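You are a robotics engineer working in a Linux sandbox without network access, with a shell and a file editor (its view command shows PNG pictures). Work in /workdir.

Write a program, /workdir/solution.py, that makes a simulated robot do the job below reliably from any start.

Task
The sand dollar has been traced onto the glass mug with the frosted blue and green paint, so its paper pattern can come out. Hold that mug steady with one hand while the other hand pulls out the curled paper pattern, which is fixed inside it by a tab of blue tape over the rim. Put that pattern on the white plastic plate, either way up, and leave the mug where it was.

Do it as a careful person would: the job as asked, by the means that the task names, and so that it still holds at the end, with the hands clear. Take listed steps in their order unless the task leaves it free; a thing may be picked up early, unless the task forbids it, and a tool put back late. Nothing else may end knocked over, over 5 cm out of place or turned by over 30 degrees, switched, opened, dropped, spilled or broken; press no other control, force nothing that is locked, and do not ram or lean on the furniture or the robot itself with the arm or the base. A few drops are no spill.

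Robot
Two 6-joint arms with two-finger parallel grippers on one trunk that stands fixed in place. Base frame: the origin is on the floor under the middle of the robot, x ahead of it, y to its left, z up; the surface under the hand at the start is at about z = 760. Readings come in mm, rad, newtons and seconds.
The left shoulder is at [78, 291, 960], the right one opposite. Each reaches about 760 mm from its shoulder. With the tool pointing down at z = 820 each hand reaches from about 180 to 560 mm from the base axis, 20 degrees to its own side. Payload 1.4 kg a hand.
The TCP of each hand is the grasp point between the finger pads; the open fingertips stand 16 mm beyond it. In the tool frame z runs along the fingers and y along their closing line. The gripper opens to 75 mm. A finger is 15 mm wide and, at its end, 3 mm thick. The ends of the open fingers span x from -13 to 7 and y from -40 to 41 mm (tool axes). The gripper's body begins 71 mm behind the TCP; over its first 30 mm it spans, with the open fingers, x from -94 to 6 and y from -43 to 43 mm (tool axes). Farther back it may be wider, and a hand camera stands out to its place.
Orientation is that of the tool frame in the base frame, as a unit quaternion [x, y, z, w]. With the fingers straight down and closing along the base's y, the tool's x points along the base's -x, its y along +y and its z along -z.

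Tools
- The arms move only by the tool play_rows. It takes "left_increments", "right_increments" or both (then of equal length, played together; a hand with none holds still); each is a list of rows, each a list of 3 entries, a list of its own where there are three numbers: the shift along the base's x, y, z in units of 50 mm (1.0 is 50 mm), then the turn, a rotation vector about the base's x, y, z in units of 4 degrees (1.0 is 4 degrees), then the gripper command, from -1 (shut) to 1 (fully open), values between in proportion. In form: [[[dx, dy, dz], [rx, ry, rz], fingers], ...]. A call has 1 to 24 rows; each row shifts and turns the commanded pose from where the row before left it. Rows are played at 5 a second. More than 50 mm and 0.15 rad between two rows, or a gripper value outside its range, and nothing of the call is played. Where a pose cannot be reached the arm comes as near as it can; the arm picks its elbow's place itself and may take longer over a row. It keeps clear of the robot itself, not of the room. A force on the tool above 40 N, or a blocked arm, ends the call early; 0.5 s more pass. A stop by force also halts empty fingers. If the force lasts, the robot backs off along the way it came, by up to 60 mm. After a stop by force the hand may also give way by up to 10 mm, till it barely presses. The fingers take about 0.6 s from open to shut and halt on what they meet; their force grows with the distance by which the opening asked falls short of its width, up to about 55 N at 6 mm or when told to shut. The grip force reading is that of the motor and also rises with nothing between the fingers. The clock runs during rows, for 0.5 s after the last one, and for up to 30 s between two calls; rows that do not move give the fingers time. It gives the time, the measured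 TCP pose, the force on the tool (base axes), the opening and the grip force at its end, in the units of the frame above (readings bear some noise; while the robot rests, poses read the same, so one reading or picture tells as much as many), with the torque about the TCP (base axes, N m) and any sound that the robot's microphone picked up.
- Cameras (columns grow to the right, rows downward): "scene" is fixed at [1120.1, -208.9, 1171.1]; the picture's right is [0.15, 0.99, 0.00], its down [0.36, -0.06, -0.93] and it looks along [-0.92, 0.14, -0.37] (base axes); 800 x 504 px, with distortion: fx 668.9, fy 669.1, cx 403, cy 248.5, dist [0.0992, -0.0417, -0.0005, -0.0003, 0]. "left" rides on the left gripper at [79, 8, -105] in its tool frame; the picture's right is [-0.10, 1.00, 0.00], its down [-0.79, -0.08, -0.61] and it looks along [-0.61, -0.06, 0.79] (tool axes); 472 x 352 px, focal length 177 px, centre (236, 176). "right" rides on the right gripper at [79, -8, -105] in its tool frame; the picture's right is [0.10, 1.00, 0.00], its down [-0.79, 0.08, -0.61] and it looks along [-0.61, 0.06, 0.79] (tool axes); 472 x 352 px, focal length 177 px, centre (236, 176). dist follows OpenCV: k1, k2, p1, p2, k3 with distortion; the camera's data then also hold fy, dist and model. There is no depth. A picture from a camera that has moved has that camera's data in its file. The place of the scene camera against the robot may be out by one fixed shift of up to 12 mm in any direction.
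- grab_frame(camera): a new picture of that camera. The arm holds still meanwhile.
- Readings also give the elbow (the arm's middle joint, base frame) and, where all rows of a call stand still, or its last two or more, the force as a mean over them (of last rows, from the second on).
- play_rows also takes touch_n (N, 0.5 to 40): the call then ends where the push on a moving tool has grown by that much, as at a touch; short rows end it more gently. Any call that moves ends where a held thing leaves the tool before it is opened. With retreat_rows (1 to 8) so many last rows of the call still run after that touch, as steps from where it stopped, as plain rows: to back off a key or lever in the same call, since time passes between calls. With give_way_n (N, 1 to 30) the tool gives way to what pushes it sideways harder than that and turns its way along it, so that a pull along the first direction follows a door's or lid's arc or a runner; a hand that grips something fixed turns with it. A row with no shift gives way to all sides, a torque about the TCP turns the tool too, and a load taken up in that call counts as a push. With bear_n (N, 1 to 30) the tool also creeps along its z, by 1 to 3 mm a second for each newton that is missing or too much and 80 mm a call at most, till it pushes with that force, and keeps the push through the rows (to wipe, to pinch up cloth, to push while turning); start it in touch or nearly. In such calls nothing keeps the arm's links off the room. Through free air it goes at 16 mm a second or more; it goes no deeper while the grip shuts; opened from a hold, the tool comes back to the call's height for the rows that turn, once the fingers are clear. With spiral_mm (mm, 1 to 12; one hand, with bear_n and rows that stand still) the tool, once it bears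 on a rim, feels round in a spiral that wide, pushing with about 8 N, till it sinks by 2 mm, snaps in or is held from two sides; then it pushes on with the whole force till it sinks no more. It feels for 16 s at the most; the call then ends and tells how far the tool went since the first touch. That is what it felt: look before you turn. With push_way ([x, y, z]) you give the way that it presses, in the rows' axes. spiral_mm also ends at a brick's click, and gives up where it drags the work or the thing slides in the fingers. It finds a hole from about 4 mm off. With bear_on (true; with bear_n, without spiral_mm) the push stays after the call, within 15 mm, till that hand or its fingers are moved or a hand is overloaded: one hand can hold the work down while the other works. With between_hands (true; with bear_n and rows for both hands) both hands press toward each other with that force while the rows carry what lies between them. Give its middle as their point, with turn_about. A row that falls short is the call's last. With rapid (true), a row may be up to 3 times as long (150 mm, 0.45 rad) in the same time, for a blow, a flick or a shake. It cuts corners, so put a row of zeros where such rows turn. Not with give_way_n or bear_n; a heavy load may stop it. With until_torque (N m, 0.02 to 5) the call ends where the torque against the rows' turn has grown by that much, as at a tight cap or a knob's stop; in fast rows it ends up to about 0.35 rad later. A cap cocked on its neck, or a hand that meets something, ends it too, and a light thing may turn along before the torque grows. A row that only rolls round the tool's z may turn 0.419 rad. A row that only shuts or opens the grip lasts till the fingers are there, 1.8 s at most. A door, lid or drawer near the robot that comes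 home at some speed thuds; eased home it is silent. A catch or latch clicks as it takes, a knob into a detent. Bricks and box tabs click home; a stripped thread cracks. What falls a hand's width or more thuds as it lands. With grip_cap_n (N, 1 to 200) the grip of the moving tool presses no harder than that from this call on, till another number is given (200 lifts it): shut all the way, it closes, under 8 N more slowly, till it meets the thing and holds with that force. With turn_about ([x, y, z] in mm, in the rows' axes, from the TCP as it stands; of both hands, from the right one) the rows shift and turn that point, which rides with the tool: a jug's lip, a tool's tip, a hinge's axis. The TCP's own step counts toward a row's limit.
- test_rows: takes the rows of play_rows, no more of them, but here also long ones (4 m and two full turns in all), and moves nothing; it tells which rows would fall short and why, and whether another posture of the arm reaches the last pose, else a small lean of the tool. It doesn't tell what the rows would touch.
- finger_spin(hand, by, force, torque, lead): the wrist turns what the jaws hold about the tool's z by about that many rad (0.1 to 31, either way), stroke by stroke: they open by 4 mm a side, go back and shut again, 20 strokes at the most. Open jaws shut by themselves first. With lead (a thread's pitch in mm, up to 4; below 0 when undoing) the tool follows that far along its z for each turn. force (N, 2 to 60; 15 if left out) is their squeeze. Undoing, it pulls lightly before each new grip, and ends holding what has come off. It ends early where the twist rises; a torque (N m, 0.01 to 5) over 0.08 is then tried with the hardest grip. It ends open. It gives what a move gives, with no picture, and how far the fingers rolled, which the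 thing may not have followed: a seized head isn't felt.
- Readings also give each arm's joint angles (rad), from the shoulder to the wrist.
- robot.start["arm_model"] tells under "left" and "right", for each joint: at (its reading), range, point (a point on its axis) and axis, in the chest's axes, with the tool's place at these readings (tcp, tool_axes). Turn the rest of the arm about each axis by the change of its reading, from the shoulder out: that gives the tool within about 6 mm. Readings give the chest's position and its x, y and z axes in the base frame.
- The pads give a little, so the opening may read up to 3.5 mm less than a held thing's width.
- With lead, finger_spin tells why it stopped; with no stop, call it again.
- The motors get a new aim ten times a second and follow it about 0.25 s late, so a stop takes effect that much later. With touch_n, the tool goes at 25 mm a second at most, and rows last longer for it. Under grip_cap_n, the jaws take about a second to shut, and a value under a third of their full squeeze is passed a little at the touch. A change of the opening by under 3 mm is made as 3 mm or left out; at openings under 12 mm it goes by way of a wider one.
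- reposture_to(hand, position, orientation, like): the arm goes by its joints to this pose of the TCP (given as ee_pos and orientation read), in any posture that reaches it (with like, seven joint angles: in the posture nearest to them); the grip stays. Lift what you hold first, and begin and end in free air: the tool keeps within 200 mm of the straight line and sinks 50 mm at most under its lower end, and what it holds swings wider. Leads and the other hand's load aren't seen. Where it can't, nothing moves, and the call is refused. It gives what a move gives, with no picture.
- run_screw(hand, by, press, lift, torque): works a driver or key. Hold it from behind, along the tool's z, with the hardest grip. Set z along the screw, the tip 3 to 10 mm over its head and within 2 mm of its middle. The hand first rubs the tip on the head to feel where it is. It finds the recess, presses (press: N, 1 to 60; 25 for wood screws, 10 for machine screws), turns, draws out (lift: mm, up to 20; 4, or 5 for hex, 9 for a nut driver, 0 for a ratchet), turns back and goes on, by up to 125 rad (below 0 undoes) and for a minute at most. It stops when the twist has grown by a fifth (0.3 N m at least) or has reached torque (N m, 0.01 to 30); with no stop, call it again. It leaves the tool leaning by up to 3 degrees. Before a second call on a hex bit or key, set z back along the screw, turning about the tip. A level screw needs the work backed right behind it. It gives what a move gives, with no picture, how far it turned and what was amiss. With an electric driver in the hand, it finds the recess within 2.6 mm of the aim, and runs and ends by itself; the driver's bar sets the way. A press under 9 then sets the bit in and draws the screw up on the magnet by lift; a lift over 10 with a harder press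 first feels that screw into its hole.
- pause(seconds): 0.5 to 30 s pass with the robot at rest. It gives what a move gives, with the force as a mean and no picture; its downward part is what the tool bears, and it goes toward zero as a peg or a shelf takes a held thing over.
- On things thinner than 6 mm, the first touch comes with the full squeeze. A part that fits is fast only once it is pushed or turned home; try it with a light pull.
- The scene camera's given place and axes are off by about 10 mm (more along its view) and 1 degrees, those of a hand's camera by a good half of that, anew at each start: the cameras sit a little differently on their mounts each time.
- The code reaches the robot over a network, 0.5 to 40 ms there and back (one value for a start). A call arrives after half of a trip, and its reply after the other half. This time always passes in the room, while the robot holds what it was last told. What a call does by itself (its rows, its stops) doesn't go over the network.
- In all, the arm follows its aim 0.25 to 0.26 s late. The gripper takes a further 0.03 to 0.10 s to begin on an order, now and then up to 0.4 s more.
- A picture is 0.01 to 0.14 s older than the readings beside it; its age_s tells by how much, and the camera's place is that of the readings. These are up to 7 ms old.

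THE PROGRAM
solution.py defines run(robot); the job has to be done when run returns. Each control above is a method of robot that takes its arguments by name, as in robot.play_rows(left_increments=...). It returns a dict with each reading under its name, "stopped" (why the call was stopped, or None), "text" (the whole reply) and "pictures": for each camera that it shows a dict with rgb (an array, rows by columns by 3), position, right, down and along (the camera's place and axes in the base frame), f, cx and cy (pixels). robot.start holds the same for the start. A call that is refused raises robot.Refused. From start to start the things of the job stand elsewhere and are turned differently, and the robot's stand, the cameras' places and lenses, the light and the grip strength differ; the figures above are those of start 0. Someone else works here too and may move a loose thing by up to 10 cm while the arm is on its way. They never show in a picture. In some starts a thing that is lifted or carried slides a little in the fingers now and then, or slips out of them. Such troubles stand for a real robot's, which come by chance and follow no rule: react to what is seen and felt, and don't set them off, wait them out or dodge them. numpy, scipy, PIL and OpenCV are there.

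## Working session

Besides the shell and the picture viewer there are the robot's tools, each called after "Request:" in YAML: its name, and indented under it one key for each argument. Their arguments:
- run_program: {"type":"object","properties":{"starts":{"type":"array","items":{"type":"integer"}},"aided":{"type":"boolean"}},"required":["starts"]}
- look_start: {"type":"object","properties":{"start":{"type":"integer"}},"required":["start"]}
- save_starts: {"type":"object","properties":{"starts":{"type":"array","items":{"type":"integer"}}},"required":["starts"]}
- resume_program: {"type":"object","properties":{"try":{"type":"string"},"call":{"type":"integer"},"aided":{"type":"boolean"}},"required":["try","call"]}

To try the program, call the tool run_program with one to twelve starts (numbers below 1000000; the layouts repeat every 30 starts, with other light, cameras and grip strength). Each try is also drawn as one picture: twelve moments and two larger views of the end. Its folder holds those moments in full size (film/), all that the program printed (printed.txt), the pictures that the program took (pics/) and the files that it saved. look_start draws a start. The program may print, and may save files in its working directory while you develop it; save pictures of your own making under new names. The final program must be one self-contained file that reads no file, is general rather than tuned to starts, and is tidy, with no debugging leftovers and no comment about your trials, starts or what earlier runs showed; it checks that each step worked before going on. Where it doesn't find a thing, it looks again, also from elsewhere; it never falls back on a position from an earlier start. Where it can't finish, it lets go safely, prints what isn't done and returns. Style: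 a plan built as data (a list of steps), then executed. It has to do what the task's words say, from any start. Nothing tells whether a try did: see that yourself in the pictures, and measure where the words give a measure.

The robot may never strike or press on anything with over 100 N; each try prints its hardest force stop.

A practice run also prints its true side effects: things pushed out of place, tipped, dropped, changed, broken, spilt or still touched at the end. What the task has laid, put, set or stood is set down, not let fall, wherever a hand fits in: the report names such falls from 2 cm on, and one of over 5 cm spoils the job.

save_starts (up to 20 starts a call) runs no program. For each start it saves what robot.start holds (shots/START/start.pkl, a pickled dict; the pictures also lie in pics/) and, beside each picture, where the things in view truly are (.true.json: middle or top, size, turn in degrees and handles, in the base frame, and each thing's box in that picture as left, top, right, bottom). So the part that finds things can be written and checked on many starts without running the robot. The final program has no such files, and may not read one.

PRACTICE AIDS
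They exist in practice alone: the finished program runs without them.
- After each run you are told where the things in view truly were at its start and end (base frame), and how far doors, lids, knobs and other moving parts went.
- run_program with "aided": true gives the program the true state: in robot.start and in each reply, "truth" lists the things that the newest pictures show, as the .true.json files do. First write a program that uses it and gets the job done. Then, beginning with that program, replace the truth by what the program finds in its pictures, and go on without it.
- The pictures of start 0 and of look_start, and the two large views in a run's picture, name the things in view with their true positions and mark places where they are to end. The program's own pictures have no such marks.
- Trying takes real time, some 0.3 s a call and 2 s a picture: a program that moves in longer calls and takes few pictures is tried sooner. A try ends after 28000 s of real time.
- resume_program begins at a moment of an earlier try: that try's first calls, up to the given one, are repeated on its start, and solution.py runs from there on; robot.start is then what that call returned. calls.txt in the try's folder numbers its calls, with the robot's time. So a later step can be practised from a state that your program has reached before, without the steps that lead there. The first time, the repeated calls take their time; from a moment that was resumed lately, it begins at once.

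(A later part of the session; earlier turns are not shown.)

View /workdir/tmp/z.png

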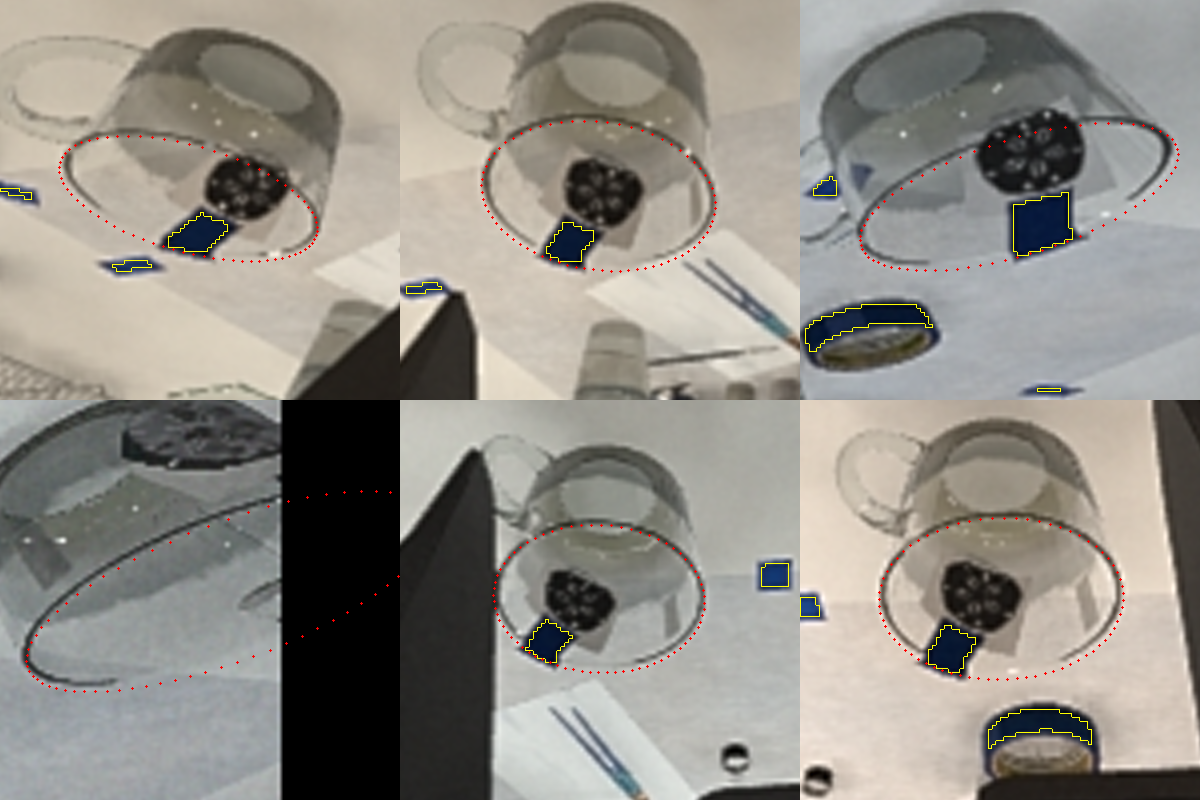

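```bash
cd /workdir; ls; ls src tmp runs; cat src/a_head.py; cat src/b_vision.py
```

```text
pics
runs
shots
solution.py
src
start0
tmp
runs:
003_start0
004_start0
004_start1
004_start4
004_start6
005_start0
006_start7
007_start12
007_start15
007_start17
007_start19
007_start2
007_start20
007_start26
007_start8

src:
a_head.py
b_vision.py

tmp:
a.py
apex.pkl
b.py
c.py
cal.py
cal2.py
core.py
crop.py
d.py
det.py
e.py
f.py
g.py
h.py
i.py
j.py
k.py
kin.py
l.py
left_all.png
left_mean.png
lib0.py
lib1.py
m.py
mean.png
mug0.png
mug18.png
mug27.png
mug9.png
plan.py
right_all.png
right_mean.png
sc0.png
sc12.png
sc18.png
sc24.png
sc6.png
truth.py
v0.png
v6.png
vis.py
z.png
z2.png
"""Pull the taped paper pattern out of the painted glass mug and lay it on the plate.

One hand pinches the mug's wall, the other pinches the tab of tape across the rim and draws the pattern up.
All places come from the hand cameras. Lengths are in mm and angles in rad, in the base frame unless named otherwise.
"""
import math
from collections import namedtuple

import cv2
import numpy as np
from scipy.ndimage import map_coordinates
from scipy.optimize import least_squares
from scipy.spatial.transform import Rotation

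UP = np.array([0.0, 0.0, 1.0])
SIDE = {'left': 1.0, 'right': -1.0}
OTHER = {'left': 'right', 'right': 'left'}

# The things' own measures.
TABLE_Z = 760.0
RIM_R, RIM_Z = 54.5, 853.0
TAB_R, TAB_THICKNESS = 56.3, 10.6
HANDLE_FROM_TAB = math.radians(-96.5)
PLATE_R, PLATE_RIM_Z, PLATE_FLOOR_Z = 104.0, 777.0, 764.0


def dot(a, b):
    return (a * b).sum(-1)


def unit(v):
    return v / np.linalg.norm(v, axis=-1, keepdims=True)


def turn(rotvec):
    return Rotation.from_rotvec(rotvec).as_matrix()


def turn_between(start, end):
    return Rotation.from_matrix(end @ start.T).as_rotvec()


def bearing(angle):
    return np.array([math.cos(angle), math.sin(angle), 0.0])


def wrapped(angle):
    return (angle + math.pi) % (2 * math.pi) - math.pi


def apart(a, b):
    """The distance between two places as seen from above."""
    return float(np.linalg.norm((a - b)[:2]))


def tilt_to(normal):
    """The least turn that takes the vertical to a normal."""
    return turn(np.cross(UP, normal) / max(np.sinc(math.acos(min(normal[2], 1.0)) / math.pi), 1e-6))


def circle(centre, radius, normal=UP, count=72):
    t = np.arange(count) * 2 * math.pi / count
    return centre + radius * np.c_[np.cos(t), np.sin(t), 0 * t] @ tilt_to(normal).T


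# ------------------------------------------------------------------ seeing

# A finger's outline as its camera sees it, in the tool frame, with y counted from the pad.
FINGER_OUTER = np.array([[6, 2.59, 14], [6, 3.17, 11], [6, 3.88, 7], [6, 4.61, 3], [6, 5.33, -1], [6, 6.22, -6],
                         [6, 7.53, -12], [6, 10.83, -20], [6, 14.21, -28], [6, 17.6, -36], [6, 20.98, -44]])
FINGER_INNER = np.array([[-4.84, 0, 15], [-8.13, 0, 12], [-11.65, 0, 8], [-16.01, 0, 3], [-21.12, 0.19, -3],
                         [-27.0, 0.5, -10], [-33.68, 0.88, -18], [-40.49, 1.28, -26]])
FINGER_TIP = np.array([[5.5, 1.5, 16], [4, 2, 8]])

Ring = namedtuple('Ring', 'centre normal support')
Mug = namedtuple('Mug', 'centre normal tab')


def nominal_mount(hand):
    """The hand camera's place and axes in the tool frame, as built."""
    s = SIDE[hand]
    axes = np.array([[-0.0975 * s, 0.9952, 0], [-0.7868, -0.0769 * s, -0.6123], [-0.6094, -0.06 * s, 0.7906]]).T
    return np.array([79.0, 8 * s, -105.0]), Rotation.from_matrix(axes).as_matrix()


def sample(image, uv, order=1):
    return map_coordinates(image, [uv[..., 1], uv[..., 0]], order=order, mode='nearest')


def blur(image, sigma):
    return cv2.GaussianBlur(image, (0, 0), sigma)


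class View:
    """A hand camera's picture, with the camera's place and axes (columns: right, down, along) in some frame."""

    def __init__(self, picture, place, axes):
        self.rgb = picture['rgb'].astype(np.float32)
        self.grey = self.rgb.mean(2)
        self.place, self.axes = place, axes
        self.f, self.middle = picture['f'], np.array([picture['cx'], picture['cy']]) - 0.5
        self.free = np.ones(self.grey.shape, np.float32)
        red, green, blue = cv2.split(blur(self.rgb, 0.6))
        self.blue = (((blue - red) / (blue + red + 12) > 0.24) & (blue > 1.18 * green + 2)).astype(np.float32)

    def project(self, points, shift=0.0, tilt=np.eye(3)):
        seen = (points - self.place - shift) @ tilt @ self.axes
        return seen[..., :2] / np.maximum(seen[..., 2:], 1.0) * self.f + self.middle

    def on_plane(self, uv, point, normal=UP):
        xy = (uv - self.middle) / self.f
        rays = np.concatenate([xy, np.ones_like(xy[..., :1])], -1) @ self.axes.T
        return self.place + rays * (((point - self.place) @ normal) / (rays @ normal))[..., None]

    def shows(self, uv):
        return map_coordinates(self.free, [uv[..., 1], uv[..., 0]], order=0, cval=0.0) > 0.5

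    def scale_at(self, point):
        return self.f / np.linalg.norm(point - self.place)

    def dark_lines(self, scale):
        """How much darker than its surroundings each pixel of a line as thin as the rim is."""
        smooth, size = blur(self.grey, 0.7), int(6 * scale) * 2 + 3
        ground = cv2.morphologyEx(smooth, cv2.MORPH_CLOSE, cv2.getStructuringElement(cv2.MORPH_ELLIPSE, (size, size)))
        return (ground - smooth) / (ground + 25)

    def plan_view(self, image, low, high, z, step):
        """An image redrawn from above on a level plane: the grid's places, its values, and where they are seen."""
        x, y = np.meshgrid(np.arange(low[0], high[0], step), np.arange(low[1], high[1], step))
        places = np.stack([x, y, np.full_like(x, z)], -1)
        uv = self.project(places)
        return places, sample(image, uv), self.shows(uv).astype(np.float32)


def on_finger(points, side, width):
    return (points + [0, width / 2, 0]) * [1, side, 1]


def calibrate_mount(view, width):
    """The camera's true place and axes in the tool frame, from the fingers' outline, and the share of it that fits."""
    edges = [on_finger(part, side, width) for side in (-1, 1) for part in (FINGER_OUTER, FINGER_INNER)]
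    tips = [on_finger(FINGER_TIP, side, width) for side in (-1, 1)]
    points = np.vstack(edges + [tip[:1] for tip in tips])
    outward = [unit(np.gradient(view.project(edge), axis=0))[:, ::-1] * [way, -way] for edge, way in zip(edges, (-1, 1, 1, -1))]
    outward = np.vstack(outward + [unit(-np.diff(view.project(tip), axis=0)) for tip in tips])
    level = np.log(blur(view.grey, 1.2) + 20)
    steps = np.arange(-18, 18.1, 1.3)
    shifts = np.stack(np.meshgrid(steps, steps, steps), -1).reshape(-1, 1, 3)
    uv = view.project(points, shifts)
    contrast = np.minimum(sample(level, uv + 2 * outward) - sample(level, uv - 1.5 * outward), 0.8).mean(1)
    x = np.r_[shifts[contrast.argmax(), 0], 0, 0, 0]
    spread = np.array([5, 5, 6, 0.005, 0.005, 0.005])
    for reach in (3.5, 2.5, 2.0):
        lines = view.project(points, x[:3], turn(x[3:]))[:, None] + np.arange(-reach, reach, 0.1)[:, None] * outward[:, None]
        slope = np.gradient(sample(blur(view.grey, 0.6), lines, 3), 0.1, axis=1)
        found, strong = lines[np.arange(len(lines)), slope.argmax(1)], slope.max(1) > 8
        fit = least_squares(
            lambda v: np.r_[dot(view.project(points, v[:3], turn(v[3:])) - found, outward) * strong / 0.25, v / spread],
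            x, loss='cauchy', f_scale=1.5, x_scale=spread)
        x = fit.x
    return view.place + x[:3], turn(x[3:]) @ view.axes, np.mean(strong & (np.abs(fit.fun[:len(points)]) < 2.5))


def clear_of_hand(view, width):
    """Where the hand's own fingers and body leave the picture free; the view is given in the tool frame."""
    covered = np.zeros(view.grey.shape, np.uint8)
    finger = np.vstack([FINGER_TIP[:1], FINGER_OUTER, [[6, 27, -70], [6, 0, -70], [-94, 0, -64]], FINGER_INNER[::-1]])
    for side in (-1, 1):
        cv2.fillPoly(covered, [np.round(view.project(on_finger(finger, side, width))).astype(np.int32)], 1)
    half = max(width / 2 + 28, 45)
    body = np.array([[x, y, z] for x in (-94, 6) for y in (-half, half) for z in (-62, -130)], float)
    cv2.fillConvexPoly(covered, cv2.convexHull(np.round(view.project(body)).astype(np.int32)), 1)
    return 1.0 - cv2.dilate(covered, np.ones((5, 5), np.uint8)).astype(np.float32)


def ring_votes(places, seen, evidence, radii, step, most):
    """The likeliest middles (place, radius, score) of level rings, given the evidence for a ring's piece by direction."""
    angles = np.arange(40) * 2 * math.pi / 40
    pieces = [(evidence(math.cos(a), math.sin(a)) * seen).astype(np.float32) for a in angles]
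    scores = np.zeros((len(radii),) + seen.shape, np.float32)
    for score, radius in zip(scores, radii):
        for angle, piece in zip(angles, pieces):
            move = np.array([[1, 0, -radius / step * math.cos(angle)], [0, 1, -radius / step * math.sin(angle)]])
            score += cv2.warpAffine(piece, move, seen.shape[::-1]) / len(angles)
    best, found = scores.max(0), []
    for _ in range(most):
        row, column = np.unravel_index(best.argmax(), best.shape)
        found.append((places[row, column], radii[scores[:, row, column].argmax()], float(best[row, column])))
        cv2.circle(best, (int(column), int(row)), int(14 / step), -1.0, -1)
    return found


def fit_ring(view, centre, radius, normal, evidence, floor, reaches, slack):
    """Fit a ring of known size to the strongest evidence along lines across it."""
    scale = max(view.scale_at(centre), 0.8)
    near_tape = cv2.dilate(view.blue, np.ones((5, 5), np.uint8))
    x = np.r_[centre, 0, 0]

    def drawn(v):
        return view.project(circle(v[:3], radius, turn([v[3], v[4], 0]) @ normal, 120))

    for reach in reaches:
        uv = drawn(x)
        across = unit(np.roll(uv, -1, 0) - np.roll(uv, 1, 0))[:, ::-1] * [1, -1]
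        across *= np.sign(dot(across, uv - uv.mean(0)))[:, None]
        s = np.arange(-reach, reach, 0.1) * scale
        strength = evidence(uv[:, None] + s[:, None] * across[:, None], 0.1 * scale)
        best, peak = strength.argmax(1), strength.max(1)
        weight = np.maximum(strength - 0.6 * peak[:, None], 0) * (np.abs(s - s[best, None]) < 2.5 * scale)
        found = uv + across * (dot(weight, s) / (weight.sum(1) + 1e-9))[:, None]
        use = (peak > floor) & (best > 0) & (best < len(s) - 1) & view.shows(found) & (sample(near_tape, found) < 0.1)
        fit = least_squares(lambda v: np.r_[dot(drawn(v) - found, across) * use / 0.3, v[3:] / slack, (v[:3] - centre) / 40],
                            x, loss='cauchy', f_scale=4 if reach > 4.5 else 1.5, x_scale=[1, 1, 1, 0.02, 0.02])
        x = fit.x
    return Ring(x[:3], turn([x[3], x[4], 0]) @ normal, float(np.mean(use & (np.abs(fit.fun[:120]) < 2.5))))


def fit_rim(view, centre, normal=UP, slack=0.06):
    scale = view.scale_at(centre)
    dark = blur(view.dark_lines(scale), max(0.5, 0.5 * scale))
    return fit_ring(view, centre, RIM_R, normal, lambda lines, _: sample(dark, lines, 3), 0.08, (6, 4, 3, 2.5), slack)


def rims_in(view, low, high):
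    """The rings of the mug's size and height that a picture shows within a rectangle of the table, the best first."""
    level = np.log(blur(view.grey, 0.5) + 20)
    places, flat, seen = view.plan_view(level, np.subtract(low, 70), np.add(high, 70), RIM_Z, 2.0)
    gy, gx = np.gradient(blur(flat, 1.3))
    (gxy, gxx), gyy = np.gradient(gx), np.gradient(gy, axis=0)

    def dark_line(c, s):
        across = gxx * c * c + 2 * gxy * c * s + gyy * s * s
        return np.clip(across - np.abs(gxx + gyy - across), 0, 0.015) / 0.015

    rings = []
    for place, radius, _ in ring_votes(places, seen, dark_line, np.arange(46, 65, 2.0), 2.0, 4):
        ring = fit_rim(view, view.place + (place - view.place) * RIM_R / radius)
        if ring.support > 0.25 and ring.normal[2] > math.cos(0.2):
            rings.append(ring)
    return sorted(rings, key=lambda ring: -ring.support)


def tab_on(view, ring):
    """The bearing of the tab of blue tape on a rim, or None."""
    count = 720

    def blue_at(radius, height):
        uv = view.project(circle(ring.centre + height * ring.normal, radius, ring.normal, count))
        return sample(view.blue * view.free, uv)

    cover = np.mean([blue_at(radius, 4) for radius in (55, 56, 57)], 0) > 0.5
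    beside = np.minimum(blue_at(70, 10), 1) * 0.5 + blue_at(45, 16) * 0.5
    first = int(np.argmin(cover))
    change = np.diff(np.r_[np.roll(cover, -first), False].astype(int))
    tabs = []
    for a, b in zip(np.nonzero(change > 0)[0] + 1 + first, np.nonzero(change < 0)[0] + 1 + first):
        length = (b - a) * 2 * math.pi / count * TAB_R
        if 19 < length < 42:
            tabs.append((abs(length - 28) / 10 + beside[np.arange(a, b) % count].mean() * 3, (a + b - 1) * math.pi / count))
    return min(tabs)[1] if tabs else None


def plates_in(view, low, high):
    """The discs of the plate's size that a picture shows within a rectangle of the table, the best first."""
    level = np.log(blur(view.grey, 0.7) + 20)
    places, flat, seen = view.plan_view(level, np.subtract(low, 120), np.add(high, 120), PLATE_RIM_Z, 3.0)
    gy, gx = np.gradient(blur(flat, 0.9))

    def bright_inside(c, s):
        return np.clip(-(gx * c + gy * s) - 1.5 * np.abs(gy * c - gx * s), 0, 0.025) / 0.025

    def falling(lines, step):
        return -np.gradient(sample(level, lines, 3), step, axis=1)

    rings = []
    for place, radius, score in ring_votes(places, seen, bright_inside, np.arange(92, 118, 2.0), 3.0, 2):
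        ring = fit_ring(view, view.place + (place - view.place) * PLATE_R / radius, PLATE_R, UP, falling, 0.015, (5, 3, 2), 0.05)
        if score > 0.25 and ring.support > 0.4 and ring.normal[2] > math.cos(0.2):
            rings.append(ring)
    return sorted(rings, key=lambda ring: -ring.support)
```

```bash
cd /workdir; cat tmp/plan.py; cat tmp/j.py; cat tmp/lib1.py; cat tmp/det.py; cat tmp/truth.py; cat tmp/crop.py
```

```text
# ---------------------------------------------------------------- the arms

SIDE = {'left': 1.0, 'right': -1.0}
OTHER = {'left': 'right', 'right': 'left'}
UPPER_ARM, FOREARM, FOREARM_SKEW = 264.0, math.hypot(245, 60), math.atan2(60, 245)
WRIST_LINK, TOOL_LENGTH, TOOL_OFFSET = 74.0, 166.3, 44.0
JOINT_LOW = np.array([-1.9, -0.9, 0.45, -1.45, -1.40, -1.97])
JOINT_HIGH = np.array([1.9, 1.9, 2.75, 1.44, 1.40, 1.97])
HAND_BALLS = np.array(
    [[x, s * y, z, r] for s in (-1, 1) for x, y, z, r in (
        (0, 14, 9, 8), (-7, 15, -10, 13), (-6, 21, -36, 15), (-30, 19, -34, 15),
        (-10, 27, -66, 20), (-44, 27, -66, 20), (-78, 27, -66, 20))]
    + [[-44, 0, z, 33] for z in (-100, -135, -170)]
    + [[-84, 0, -95, 20], [0, 0, -72, 14], [10, 0, -117, 11], [45, 0, -117, 11], [88, 0, -115, 23]], float)


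def dot(a, b):
    return (a * b).sum(-1)


def shoulder_axis(hand):
    return np.array([60.0, 300.0 * SIDE[hand], 960.0])


def joints_for(hand, p, R):
    """Joint angles (base yaw, shoulder, elbow, wrist pitch, wrist yaw, roll) for one tool pose or many."""
    wrist = p - TOOL_OFFSET * R[..., 0] - TOOL_LENGTH * R[..., 2] - shoulder_axis(hand)
    yaw = np.arctan2(wrist[..., 1], wrist[..., 0])
    out = np.stack([np.cos(yaw), np.sin(yaw), 0 * yaw], -1)
    z = R[..., 2]
    pitch = np.arctan2(dot(z, out), z[..., 2]) % (2 * math.pi)
    swing = np.arcsin(np.clip(dot(z, np.cross(UP, out)), -1, 1))
    rest = np.cos(pitch)[..., None] * out - np.sin(pitch)[..., None] * UP
    roll = np.arctan2(dot(np.cross(rest, R[..., 0]), z), dot(rest, R[..., 0]))
    r = dot(wrist, out) - WRIST_LINK * np.sin(pitch) - 20
    h = wrist[..., 2] - WRIST_LINK * np.cos(pitch)
    bend = np.arccos(np.clip((r * r + h * h - UPPER_ARM ** 2 - FOREARM ** 2) / (2 * UPPER_ARM * FOREARM), -1, 1))
    shoulder = np.arctan2(r, h) - np.arctan2(FOREARM * np.sin(bend), UPPER_ARM + FOREARM * np.cos(bend))
    elbow = bend + FOREARM_SKEW
    return np.stack([yaw, shoulder, elbow, pitch - shoulder - elbow, swing, roll], -1)


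def joint_room(q):
    """How far (rad) the nearest joint stays from the limit that the plans keep to."""
    return np.minimum(q - JOINT_LOW, JOINT_HIGH - q).min(-1)


def arm_at(hand, q):
    """The tool's place and axes, and the centres of balls that cover the arm, for rows of joint angles."""
    yaw, shoulder, elbow, wrist_pitch, swing, roll = (q[..., k, None] for k in range(6))
    out = np.concatenate([np.cos(yaw), np.sin(yaw), 0 * yaw], -1)
    side = np.cross(UP, out)

    def pitched(angle):
        return np.sin(angle) * out + np.cos(angle) * UP

    pitch = shoulder + elbow + wrist_pitch
    at_shoulder = shoulder_axis(hand) + 20 * out
    at_elbow = at_shoulder + UPPER_ARM * pitched(shoulder)
    at_pitch = at_elbow + FOREARM * pitched(shoulder + elbow - FOREARM_SKEW)
    at_wrist = at_pitch + WRIST_LINK * pitched(pitch)
    rest = pitched(pitch + math.pi / 2)
    z = np.cos(swing) * pitched(pitch) + np.sin(swing) * side
    x = np.cos(roll) * rest + np.sin(roll) * np.cross(z, rest)
    R = np.stack([x, np.cross(z, x), z], -1)
    p = at_wrist + TOOL_OFFSET * x + TOOL_LENGTH * z
    heel = at_elbow + 60 * pitched(shoulder + elbow - math.pi / 2)
    links = [at_wrist - 55 * rest, at_wrist + 0.5 * (at_pitch - at_wrist), at_pitch, at_elbow, 0.5 * (at_shoulder + at_elbow)]
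    links += [heel + t * (at_pitch - heel) for t in (0.2, 0.4, 0.6, 0.8)]
    hand_balls = p[..., None, :] + HAND_BALLS[:, :3] @ np.swapaxes(R, -1, -2)
    return p, R, np.concatenate([hand_balls, np.stack(links, -2)], -2)


BALL_RADII = np.r_[HAND_BALLS[:, 3], 42, 38, 48, 60, 40, 36, 36, 36, 36]


def arm_gap(a, b):
    """The least gap between two arms' balls."""
    apart = np.sqrt(np.maximum(dot(a, a)[..., :, None] + dot(b, b)[..., None, :] - 2 * a @ np.swapaxes(b, -1, -2), 0))
    return (apart - BALL_RADII[:, None] - BALL_RADII).min((-1, -2))


def drum_gap(balls, radii, centre, radius, top):
    """The least gap between balls and an upright drum that stands on the table."""
    aside = np.linalg.norm(balls[..., :2] - centre[:2], axis=-1) - radius
    above = balls[..., 2] - top
    outside = np.hypot(np.maximum(aside, 0), np.maximum(above, 0)) + np.minimum(np.maximum(aside, above), 0)
    return (outside - radii).min(-1)


def trunk_gap(balls):
    """The least gap between the hand's and wrist's balls and the bench that carries the arms."""
    count = len(HAND_BALLS) + 3
    beyond = np.maximum(np.abs(balls[..., :count, :] - [30, 0, 750]) - [125, 390, 250], 0)
    return (np.linalg.norm(beyond, axis=-1) - BALL_RADII[:count]).min(-1)


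# ---------------------------------------------------------------- choosing the grips

TABLE_Z = 760.0
HANDLE_FROM_TAB = math.radians(-96.5)
TAB_R, TAB_DEPTH, HOLD_DEPTH = 56.3, 7.0, 18.0
FINGER_EDGE = np.array([[6, 0, 16], [-5, 0, 15.5], [-12, 0, 8], [-21, 0, -3], [-34, 0, -18], [6, 0, -40]], float)


def bearing(angle):
    return np.array([math.cos(angle), math.sin(angle), 0.0])


def rim_grip(angle, way, lean, radius, depth):
    """The tool's pose, from the rim's middle, whose jaws straddle the rim at a bearing, leaning along the rim."""
    y = way * bearing(angle)
    R = turn(-lean * y) @ np.c_[np.cross(y, -UP), y, -UP]
    edge = FINGER_EDGE @ R.T
    edge = np.concatenate([np.linspace(a, b, 20) for a, b in zip(edge, np.roll(edge, -1, 0))])
    height = 1 - depth - edge[:, 2].min()
    along = np.cross(UP, y)
    sunk = edge[edge[:, 2] + height <= 1] @ along
    return radius * bearing(angle) + height * UP - along * (sunk.min() + sunk.max()) / 2, R


def grip_options(hand, grips, centre, spin, rises):
    """For grips given from the rim's middle: whether each is within reach, its strain, and the arm's balls."""
    spun = turn(spin * UP)
    p = np.array([g['p'] for g in grips]) @ spun.T + centre
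    R = spun @ np.array([g['R'] for g in grips])
    q = joints_for(hand, p[:, None] + np.array(rises)[:, None] * UP, R[:, None])
    balls = arm_at(hand, q)[2]
    room = joint_room(q).min(1)
    usable = (room > 0) & (trunk_gap(balls).min(1) > 15) & ((balls[..., 2] - BALL_RADII).min((1, 2)) > TABLE_Z + 25)
    strain = np.array([g['strain'] for g in grips]) + np.maximum(0.1 - room, 0) * 8
    return usable, strain, balls


def lean_strain(lean, easy):
    return (max(lean - easy, 0) / 22) ** 2 + (min(lean, 0) / 15) ** 2


def mug_moves(mug, plate):
    """Ways (cost, shift, spin) to bring the mug within reach of both hands, leaving it alone first."""
    moves = [(0.0, np.zeros(3), 0.0)]
    inward = unit(np.array([370.0, 0.0, mug[2]]) - mug)
    shifts = [np.zeros(3)] + [d * turn(a * UP) @ inward for d in (35, 70, 110, 150, 200, 260) for a in (-0.6, 0, 0.6)]
    for shift in shifts:
        way = np.linspace(mug, mug + shift, 12)
        from_plate = np.linalg.norm(way[:, :2] - plate[:2], axis=1)
        if shift.any() and (way[-1, 0] < 340 or from_plate.min() < min(205, from_plate[0] - 1)):
            continue
        for spin in (0, -20, 20, -40, 40, -65, 65, -90, 90):
            if shift.any() or spin:
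                moves.append((4 + np.linalg.norm(shift) / 45 + abs(spin) / 30, shift, math.radians(spin)))
    return sorted(moves, key=lambda move: move[0])


def choose_grips(mug, tab, plate):
    """Which hand holds and which pulls, where each grips, and how the mug has to be shifted for that, if at all."""
    def described(angle, way, lean, radius, depth, easy):
        p, R = rim_grip(tab + math.radians(angle), way, math.radians(lean), radius, depth)
        return dict(angle=math.radians(angle), way=way, lean=math.radians(lean), p=p, R=R, strain=lean_strain(lean, easy))

    pinches = [described(0, way, lean, TAB_R, TAB_DEPTH, 12) for way in (-1, 1) for lean in range(-12, 55, 6)]
    holds = [described(angle, way, lean, RIM_R, HOLD_DEPTH, 22)
             for angle in range(95, 231, 15) for way in (-1, 1) for lean in range(-10, 63, 8)]
    at_rest = {hand: grip_options(hand, holds, mug, 0.0, (0, 55))[:2] for hand in SIDE}
    best = None
    for move_cost, shift, spin in mug_moves(mug, plate):
        if best and move_cost >= best['cost']:
            break
        for puller in SIDE:
            holder = OTHER[puller]
            far = np.linalg.norm((plate - shoulder_axis(puller))[:2])
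            if far > 770:
                continue
            base_cost = move_cost + (puller == 'left') * 0.5 + max(far - 680, 0) / 40
            can_pinch, pinch_strain, pinch_balls = grip_options(puller, pinches, mug + shift, spin, (0, 45, 90))
            if not can_pinch.any():
                continue
            can_hold, hold_strain, hold_balls = grip_options(holder, holds, mug + shift, spin, (0,))
            can_hold &= at_rest[holder][0]
            hold_strain = np.maximum(hold_strain, at_rest[holder][1])
            i, j = np.nonzero(can_pinch[:, None] & can_hold)
            if not len(i):
                continue
            gap = arm_gap(pinch_balls[i], hold_balls[j]).min(1)
            cost = base_cost + pinch_strain[i] + hold_strain[j] + (np.maximum(45 - gap, 0) / 15) ** 2 + 1e3 * (gap < 18)
            k = cost.argmin()
            if cost[k] < (best['cost'] if best else 1e3):
                best = dict(cost=cost[k], gap=gap[k], puller=puller, holder=holder, pinch=pinches[i[k]], hold=holds[j[k]],
                            shift=shift, spin=spin)
    return best
import sys,time; sys.path.insert(0,'tmp')
from core import *
from truth import *
np.set_printoptions(precision=2,suppress=True,linewidth=150)
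q=np.array([.3,.5,1.2,1.0,.4,-.8]); p,R,b=arm_at('left',q); print(joints_for('left',p,R))
for s in range(30):
    mug,tab,plate=layout(s); t=time.time(); b=choose_grips(mug,tab,plate)
    if not b: print(s,None); continue
    d=lambda g:(round(math.degrees(g['angle'])),g['way'],round(math.degrees(g['lean'])))
    print(s,mug[:2].round(),round(math.degrees(tab)%360),b['puller'],'cost %.1f gap %.0f'%(b['cost'],b['gap']),'pinch',d(b['pinch']),'hold',d(b['hold']),b['shift'].round(),round(math.degrees(b['spin'])),'%.1fs'%(time.time()-t))
import pickle
np.set_printoptions(precision=1,suppress=True,linewidth=150)
MOUNT={h:(np.array([79,8*s,-105.]),Rot.from_matrix(np.array([[-0.0975*s,0.9952,0],[-0.7868,-0.0769*s,-0.6123],[-0.6094,-0.06*s,0.7906]]).T).as_matrix()) for h,s in (('left',1),('right',-1))}
def pose(r,h): return np.array(r[h+'_ee_pos'],float), Rot.from_quat(r[h+'_orientation']).as_matrix()
def down(yaw,tilt=0,az=0):
    a=np.radians(az)
    return turn(np.radians(tilt)*np.array([np.sin(a),-np.cos(a),0]))@Rot.from_euler('z',yaw,degrees=True).as_matrix()@np.diag([-1.,1,-1])
class B:
    def __init__(s,robot):
        s.robot=robot; s.r=robot.start; s.g={'left':1.,'right':1.}; s.log=[]; s.mount={}
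        for h in s.g:
            C,A,g,x=calibrate_mount(View(s.r['pictures'][h],*MOUNT[h]),s.r[h+'_width']); s.mount[h]=(C,A); print(h,g,x[:3])
    def play(s,**kw):
        s.r=s.robot.play_rows(**kw)
        if s.r['stopped']: print('STOP',s.r['stopped'])
        return s.r
    def show(s,h,tag=''):
        print(tag,h,'t',s.r['time_s'],'p',s.r[h+'_ee_pos'],'F',s.r[h+'_force'],'w',s.r[h+'_width'],s.r[h+'_grip_force'],[l for l in s.r['text'].split('\n') if not l.startswith(('left','right','chest','time'))])
    def by(s,h,d,rv=np.zeros(3),step=40,rstep=0.13,still=0,**kw):
        d=np.array(d,float)
        n=max(1,int(math.ceil(max(np.linalg.norm(d)/step,np.linalg.norm(rv)/rstep))))
        rows=[[list(d/n/50),list(np.degrees(rv)/n/4),s.g[h]]]*n+[[[0,0,0],[0,0,0],s.g[h]]]*still
        for i in range(0,len(rows),24):
            s.play(**{h+'_increments':rows[i:i+24]},**kw)
            if s.r['stopped']: break
    def move(s,h,p,R,tol=None,**kw):
        for k in range(6 if tol else 1):
            p0,R0=pose(s.r,h)
            if k and np.linalg.norm(p-p0)<tol: break
            s.by(h,np.array(p)-p0,Rot.from_matrix(R@R0.T).as_rotvec()*(k<2),**kw)
            if tol: print('   err',pose(s.r,h)[0]-p)
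    def grip(s,h,w,**kw):
        s.g[h]=w/37.5-1; s.by(h,[0,0,0],still=4,**kw)
    def snap(s,c,tag=''):
        r=s.robot.grab_frame(camera=c)
        s.log.append((tag,c,r,{k:v for k,v in s.r.items() if k!='pictures'}))
        pic=r['pictures'][c]; s.truth={t['name']:t for t in r.get('truth',[])}
        if c=='scene': return View(pic)
        p,R=pose(s.r,c); C,A=s.mount[c]
        v=View(pic,p+R@C,R@A); v.free=1.-gripper_mask(View(pic,C,A),s.r[c+'_width']); return v
    def rim(s,h,guess,reach=30,tag='',n=UP):
        v=s.snap(h,tag); c0,sc=search_rim(v,guess,reach,(-8,0,8),normal=n); c,n,ag=fit_rim(v,c0,n)
        tabs=[t for t in find_tab(v,c,n)]
        print('rim',c,np.degrees(n[:2]),round(ag,2),[(round(math.degrees(a),1),round(float(w),1)) for a,w in tabs])
        return c,n,(max(tabs,key=lambda t:t[1])[0] if tabs else None)
    def save(s): pickle.dump(s.log,open('log.pkl','wb'))
def radial(n,a):
    e=unit(np.cross([0.,1,0],n)); return math.cos(a)*e+math.sin(a)*np.cross(n,e)
def grasp_axes(n,a,sg):
    y=sg*radial(n,a); z=-n; return np.c_[np.cross(y,z),y,z]
import sys,pickle,glob,time; sys.path.insert(0,'tmp')
exec(open('src/a_head.py').read()+open('src/b_vision.py').read())
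from truth import *
np.set_printoptions(precision=0,suppress=True,linewidth=170)
def pose(r,h): return np.array(r[h+'_ee_pos'],float), Rotation.from_quat(r[h+'_orientation']).as_matrix()
def mk(pic,rd,h):
    C,A,g=calibrate_mount(View(pic,*nominal_mount(h)),rd[h+'_width']); p,R=pose(rd,h)
    v=View(pic,p+R@C,R@A); v.free=clear_of_hand(View(pic,C,A),rd[h+'_width']); return v,p
def level(r,p): return p+tilt_to(r.normal).T@(r.centre-p)
def test(s,tag,pic,rd,h):
    mug,tab,plate=layout(s); v,p=mk(pic,rd,h); t=time.time()
    rs=rims_in(v,(270,-480),(660,560)); ps=plates_in(v,(260,-540),(660,300))
    f=lambda a:'-' if a is None else '%.0f'%math.degrees(wrapped(a-tab))
    print(s,tag,h[0],'vis %.1f'%v.shows(v.project(circle(mug,55))).mean(),*['%s %.2f t%s;'%(level(r,p)-mug,r.support,f(tab_on(v,r))) for r in rs[:2]],'| vis %.1f'%v.shows(v.project(circle(plate,104))).mean(),*['%s %.2f n%s;'%(level(r,p)-plate,r.support,np.degrees(r.normal[:2])) for r in ps[:1]])
if __name__=='__main__':
  for s in (2,8,12,15,17,19,20,26):
    for tag,c,r,rd in pickle.load(open(f'runs/007_start{s}/log.pkl','rb')): test(s,tag,r['pictures'][c],rd,c)
  for s in range(0,30,2):
    d=pickle.load(open(f'shots/{s}/start.pkl','rb'))
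    for h in SIDE: test(s,'s',d['pictures'][h],d,h)
import json,numpy as np
def layout(s):
    t={th['name']:th for th in json.load(open(f'/workdir/shots/{s%30}/pics/000_scene.true.json'))['things']}
    return from_truth(t)
def from_truth(t):
    m=t['painted glass mug']; yaw=np.radians(m['yaw'])
    return np.r_[np.array(m['centre'][:2])+20.5*np.array([np.cos(yaw),np.sin(yaw)]),853.],yaw-np.radians(83.5),np.r_[t['plastic plate']['centre'][:2],778.]
import sys,glob,cv2,numpy as np
run,cam,x0,y0,x1,y1,k,cols=sys.argv[1],sys.argv[2],*map(int,sys.argv[3:7]),float(sys.argv[7]),int(sys.argv[8])
fs=sorted(glob.glob(f'runs/{run}/pics/*_{cam}.png'))
if len(sys.argv)>9: fs=[fs[int(i)] for i in sys.argv[9].split(',')]
ims=[]
for f in fs:
    im=cv2.resize(cv2.imread(f)[y0:y1,x0:x1],None,fx=k,fy=k,interpolation=cv2.INTER_CUBIC); cv2.putText(im,f.split('/')[-1][:3],(5,20),0,0.7,(0,0,255),2); ims.append(im)
while len(ims)%cols: ims.append(ims[0]*0)
cv2.imwrite('tmp/z.png',np.vstack([np.hstack(ims[i:i+cols]) for i in range(0,len(ims),cols)]))
```

View /workdir/start0/pics/000_scene.png

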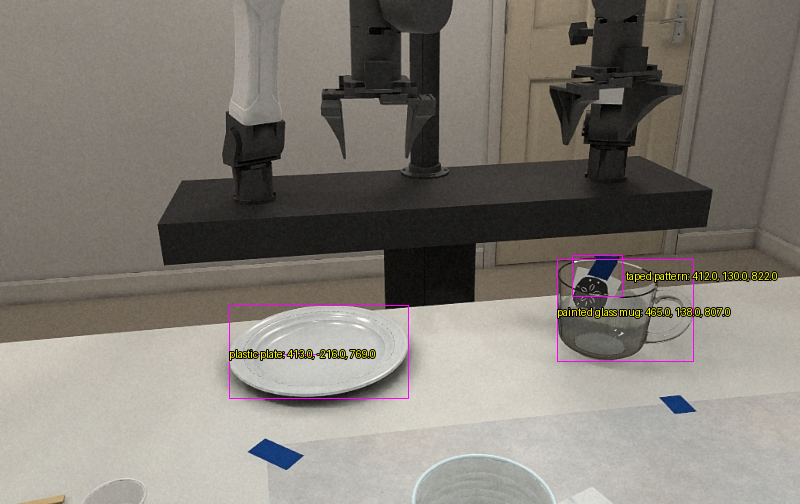

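```bash
cd /workdir; python tmp/j.py; cat shots/0/pics/000_scene.true.json | head -80; cat runs/005_start0/printed.txt
```

```text
[ 0.3  0.5  1.2  1.   0.4 -0.8]
0 [454. 121.] 154 right cost 3.7 gap 34 pinch (0, 1, 48) hold (200, -1, -10) [0. 0. 0.] 0 0.4s
1 [492. 129.] 264 right cost 5.9 gap 23 pinch (0, -1, 54) hold (140, 1, 30) [0. 0. 0.] 0 0.3s
2 [573. -63.] 312 right cost 6.1 gap 20 pinch (0, -1, 36) hold (155, 1, 54) [0. 0. 0.] 0 0.2s
3 [431. 118.] 242 right cost 8.9 gap 31 pinch (0, 1, 48) hold (230, 1, -2) [0. 0. 0.] -40 3.2s
4 [448.  41.] 312 right cost 3.7 gap 30 pinch (0, -1, 42) hold (170, 1, -10) [0. 0. 0.] 0 0.1s
5 [353. 212.] 130 left cost 4.0 gap 19 pinch (0, 1, 0) hold (185, -1, 38) [0. 0. 0.] 0 0.1s
6 [359.  52.] 308 right cost 3.4 gap 30 pinch (0, -1, 42) hold (170, 1, -10) [0. 0. 0.] 0 0.1s
7 [398. 259.] 68 left cost 5.0 gap 22 pinch (0, 1, 0) hold (125, 1, 54) [0. 0. 0.] 0 0.1s
8 [462.  57.] 162 right cost 4.7 gap 22 pinch (0, 1, 42) hold (200, 1, 38) [0. 0. 0.] 0 0.1s
9 [468. -10.] 131 right cost 5.8 gap 26 pinch (0, 1, 54) hold (230, 1, 38) [0. 0. 0.] 0 1.0s
10 [466. 281.] 324 left cost 7.0 gap 18 pinch (0, -1, 18) hold (185, 1, 62) [0. 0. 0.] 0 0.4s
11 [392.  84.] 26 left cost 4.4 gap 20 pinch (0, 1, 12) hold (200, 1, -10) [0. 0. 0.] 0 0.1s
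12 None
13 [460.  87.] 213 left cost 7.1 gap 24 pinch (0, -1, 54) hold (125, -1, 38) [0. 0. 0.] 0 1.5s
14 [367.  24.] 230 right cost 3.1 gap 22 pinch (0, -1, -6) hold (200, 1, 38) [0. 0. 0.] 0 0.4s
15 [490. 122.] 178 right cost 3.6 gap 26 pinch (0, 1, 36) hold (185, -1, -10) [0. 0. 0.] 0 0.1s
16 [426.  84.] 131 left cost 3.8 gap 22 pinch (0, 1, -6) hold (170, -1, 38) [0. 0. 0.] 0 0.1s
17 [524. 271.] 202 right cost 11.0 gap 37 pinch (0, 1, 54) hold (185, -1, -10) [-63. -31.   0.] -20 0.5s
18 [408. -88.] 258 right cost 3.8 gap 18 pinch (0, -1, 0) hold (170, 1, 38) [0. 0. 0.] 0 0.1s
19 [531. 117.] 63 left cost 6.2 gap 19 pinch (0, 1, 24) hold (200, -1, 54) [0. 0. 0.] 0 0.3s
20 [545. 384.] 166 right cost 14.7 gap 26 pinch (0, 1, 54) hold (230, 1, 38) [ -83. -182.    0.] 0 0.5s
21 [401.  59.] 63 left cost 4.6 gap 31 pinch (0, 1, 48) hold (170, -1, -10) [0. 0. 0.] 0 0.1s
22 [472. -29.] 206 right cost 3.8 gap 25 pinch (0, -1, -12) hold (200, 1, 46) [0. 0. 0.] 0 0.1s
23 [422.  -3.] 100 left cost 4.7 gap 19 pinch (0, 1, 12) hold (185, -1, 46) [0. 0. 0.] 0 0.1s
24 [365. 155.] 120 left cost 4.0 gap 19 pinch (0, 1, 0) hold (185, -1, 38) [0. 0. 0.] 0 0.1s
25 [525. 195.] 202 right cost 10.2 gap 30 pinch (0, 1, 54) hold (215, 1, 22) [-44. -55.   0.] 0 1.2s
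26 [343.  -9.] 124 left cost 4.5 gap 22 pinch (0, 1, -6) hold (170, -1, 38) [0. 0. 0.] 0 0.4s
27 [493. 224.] 148 left cost 5.0 gap 23 pinch (0, 1, 0) hold (170, -1, 54) [0. 0. 0.] 0 0.1s
28 [427.  29.] 199 right cost 4.0 gap 23 pinch (0, -1, -12) hold (185, 1, 46) [0. 0. 0.] 0 0.1s
29 [432. 119.] 116 left cost 4.0 gap 19 pinch (0, 1, 0) hold (185, -1, 38) [0. 0. 0.] 0 0.1s
{"time_s": 0.0, "things": [{"name": "painted glass mug", "centre": [465.0, 138.0, 807.0], "size": [153.0, 112.0, 94.0], "yaw": -123.0, "tilt": 0, "foot_top_z": [760.0, 854.0], "box": [557, 259, 693, 361]}, {"name": "taped pattern", "centre": [412.0, 130.0, 822.0], "size": [56.0, 41.0, 77.0], "yaw": -123.0, "tilt": 0, "foot_top_z": [783.0, 860.0], "box": [572, 255, 622, 296]}, {"name": "plastic plate", "centre": [413.0, -216.0, 769.0], "size": [208.0, 208.0, 19.0], "yaw": -47.0, "tilt": 0, "foot_top_z": [760.0, 779.0], "box": [229, 305, 408, 398]}]}left 1.0 [ 1.6 -2.1  3.4]
right 1.0 [ 7.6  5.1 -1.3]
rim [450.2 122.3 850.9] [2.9 0.4] 0.76 [(153.5, 26.9)]
   err [ 3.  -0.7  1.5]
   err [ 0.   0.4 -0.4]
rim [451.3 122.  851.4] [2.7 0.4] 0.71 [(153.2, 26.4)]
   err [ 0.7 -0.   2.1]
   err [-0.6  0.3 -0.9]
   err [-0.7  0.2 -0.9]
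   err [-0.7  0.2 -0.9]
   err [-1.   0.3 -1. ]
   err [ 0.6 -0.  -0.6]
rim [452.  122.1 851.4] [2.7 0.5] 0.61 [(153.0, 26.9)]
rel -4 54.977597843847484 tip below rim -3.4041878623351796
STOP stopped in row 3 (left hand): the held thing left the tool; the commanded pose is now the measured one
shut left t 15.7 p [403.6, 146.4, 876.4] F [-3.0, 0.4, 0.1] w 0.0 4.3 ['stopped in row 3 (left hand): the held thing left the tool; the commanded pose is now the measured one']
rim [450.9 122.3 851.2] [2.6 0.4] 0.62 [(163.3, 5.9)]
[('painted glass mug', [464.0, 138.0, 807.0], [153.0, 112.0, 94.0], -124.0, 0), ('taped pattern', [411.0, 131.0, 822.0], [56.0, 41.0, 77.0], -124.0, 0)]
rim [451.1 121.8 851.7] [2.6 0.5] 0.62 [(152.5, 26.9)]
   err [-0.4  0.1 -2.5]
   err [-1.   0.6 -2.4]
   err [-0.7  0.5 -1. ]
   err [-0.1 -0.2  0.4]
rim [450.8 120.8 851.9] [2.6 0.5] 0.61 [(152.2, 27.4)]
rel -1 55.17914724243285 tip below rim -1.2012241097393375
shut left t 24.3 p [403.5, 145.2, 876.1] F [-0.5, 0.5, 0.6] w 0.0 0.0 []
rim [450.2 121.3 851.1] [2.4 0.4] 0.62 [(163.0, 5.4)]
[('painted glass mug', [464.0, 138.0, 807.0], [153.0, 112.0, 94.0], -125.0, 0), ('taped pattern', [411.0, 131.0, 822.0], [56.0, 41.0, 77.0], -125.0, 0)]
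rim [449.9 121.1 851.3] [2.6 0.5] 0.62 [(152.0, 25.9)]
   err [ 2.   0.5 -0. ]
   err [ 1.1 -0.2 -0. ]
   err [-0.3 -0.4 -0.8]
rim [450.  120.7 851.4] [2.5 0.4] 0.6 [(151.5, 26.9)]
rel 2 55.314459738980744 tip below rim 2.847266432696424
shut left t 31.6 p [400.6, 145.7, 866.8] F [-1.0, 0.2, 0.3] w 10.6 7.0 []
rim [449.3 121.3 851.2] [2.6 0.5] 0.56 [(152.0, 25.9)]
[('painted glass mug', [463.0, 138.0, 807.0], [153.0, 112.0, 94.0], -125.0, 0), ('taped pattern', [410.0, 132.0, 822.0], [56.0, 41.0, 77.0], -125.0, 0)]
rim [449.4 121.2 851.5] [2.6 0.5] 0.59 [(151.2, 26.4)]
   err [-0.1  0.   1.3]
   err [ 0.7 -0.8  1. ]
   err [ 0.2  0.3 -0.2]
rim [449.6 121.8 851.3] [2.5 0.4] 0.58 [(151.5, 26.9)]
rel 5 54.945378093495776 tip below rim 4.97440455842078
shut left t 39.2 p [401.0, 145.8, 865.3] F [1.3, -0.2, 0.8] w 10.6 22.9 []
rim [449.5 121.5 851.5] [2.6 0.4] 0.53 [(152.2, 26.4)]
[('painted glass mug', [463.0, 138.0, 807.0], [153.0, 112.0, 94.0], -125.0, 0), ('taped pattern', [410.0, 132.0, 822.0], [56.0, 41.0, 77.0], -125.0, 0)]
rim [449.4 121.5 851.4] [2.6 0.6] 0.59 [(151.8, 27.4)]
   err [-0.3  0.6  1.1]
   err [-1.4  0.4  0.9]
   err [-0.3  0.1  0.3]
rim [450.1 121.7 851.2] [2.6 0.3] 0.58 [(151.8, 26.4)]
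rel 9 55.89766290763878 tip below rim 8.69781921158919
shut left t 46.7 p [401.5, 146.0, 861.3] F [0.5, 1.3, 0.8] w 10.7 19.9 []
rim [450.4 121.9 850.8] [2.3 0.6] 0.52 [(151.8, 25.4)]
[('painted glass mug', [463.0, 138.0, 807.0], [153.0, 112.0, 94.0], -124.0, 0), ('taped pattern', [410.0, 131.0, 822.0], [56.0, 41.0, 77.0], -124.0, 0)]
rim [450.  121.8 851.5] [2.5 0.5] 0.58 [(152.0, 26.9)]
   err [ 1.3 -1.   2.5]
   err [-0.5 -0.2 -0.2]
rim [449.9 121.9 851. ] [2.6 0.5] 0.57 [(152.2, 26.4)]
rel 14 55.326588169945026 tip below rim 13.87534193354428
shut left t 53.8 p [402.6, 145.6, 857.3] F [-1.4, 1.0, 0.9] w 10.6 4.9 ['heard: pop']
rim [450.5 122.4 850.8] [2.5 0.3] 0.5 [(151.5, 27.9)]
Traceback (most recent call last):
  File "solution.py", line 258, in run
    b.rim(h,c,10,n=n,tag=f'shut {depth}'); print([(t['name'],t['centre'],t['size'],t['yaw'],t['tilt']) for t in b.truth.values()][:2])
                                                                         ~^^^^^^^^
KeyError: 'size'
```

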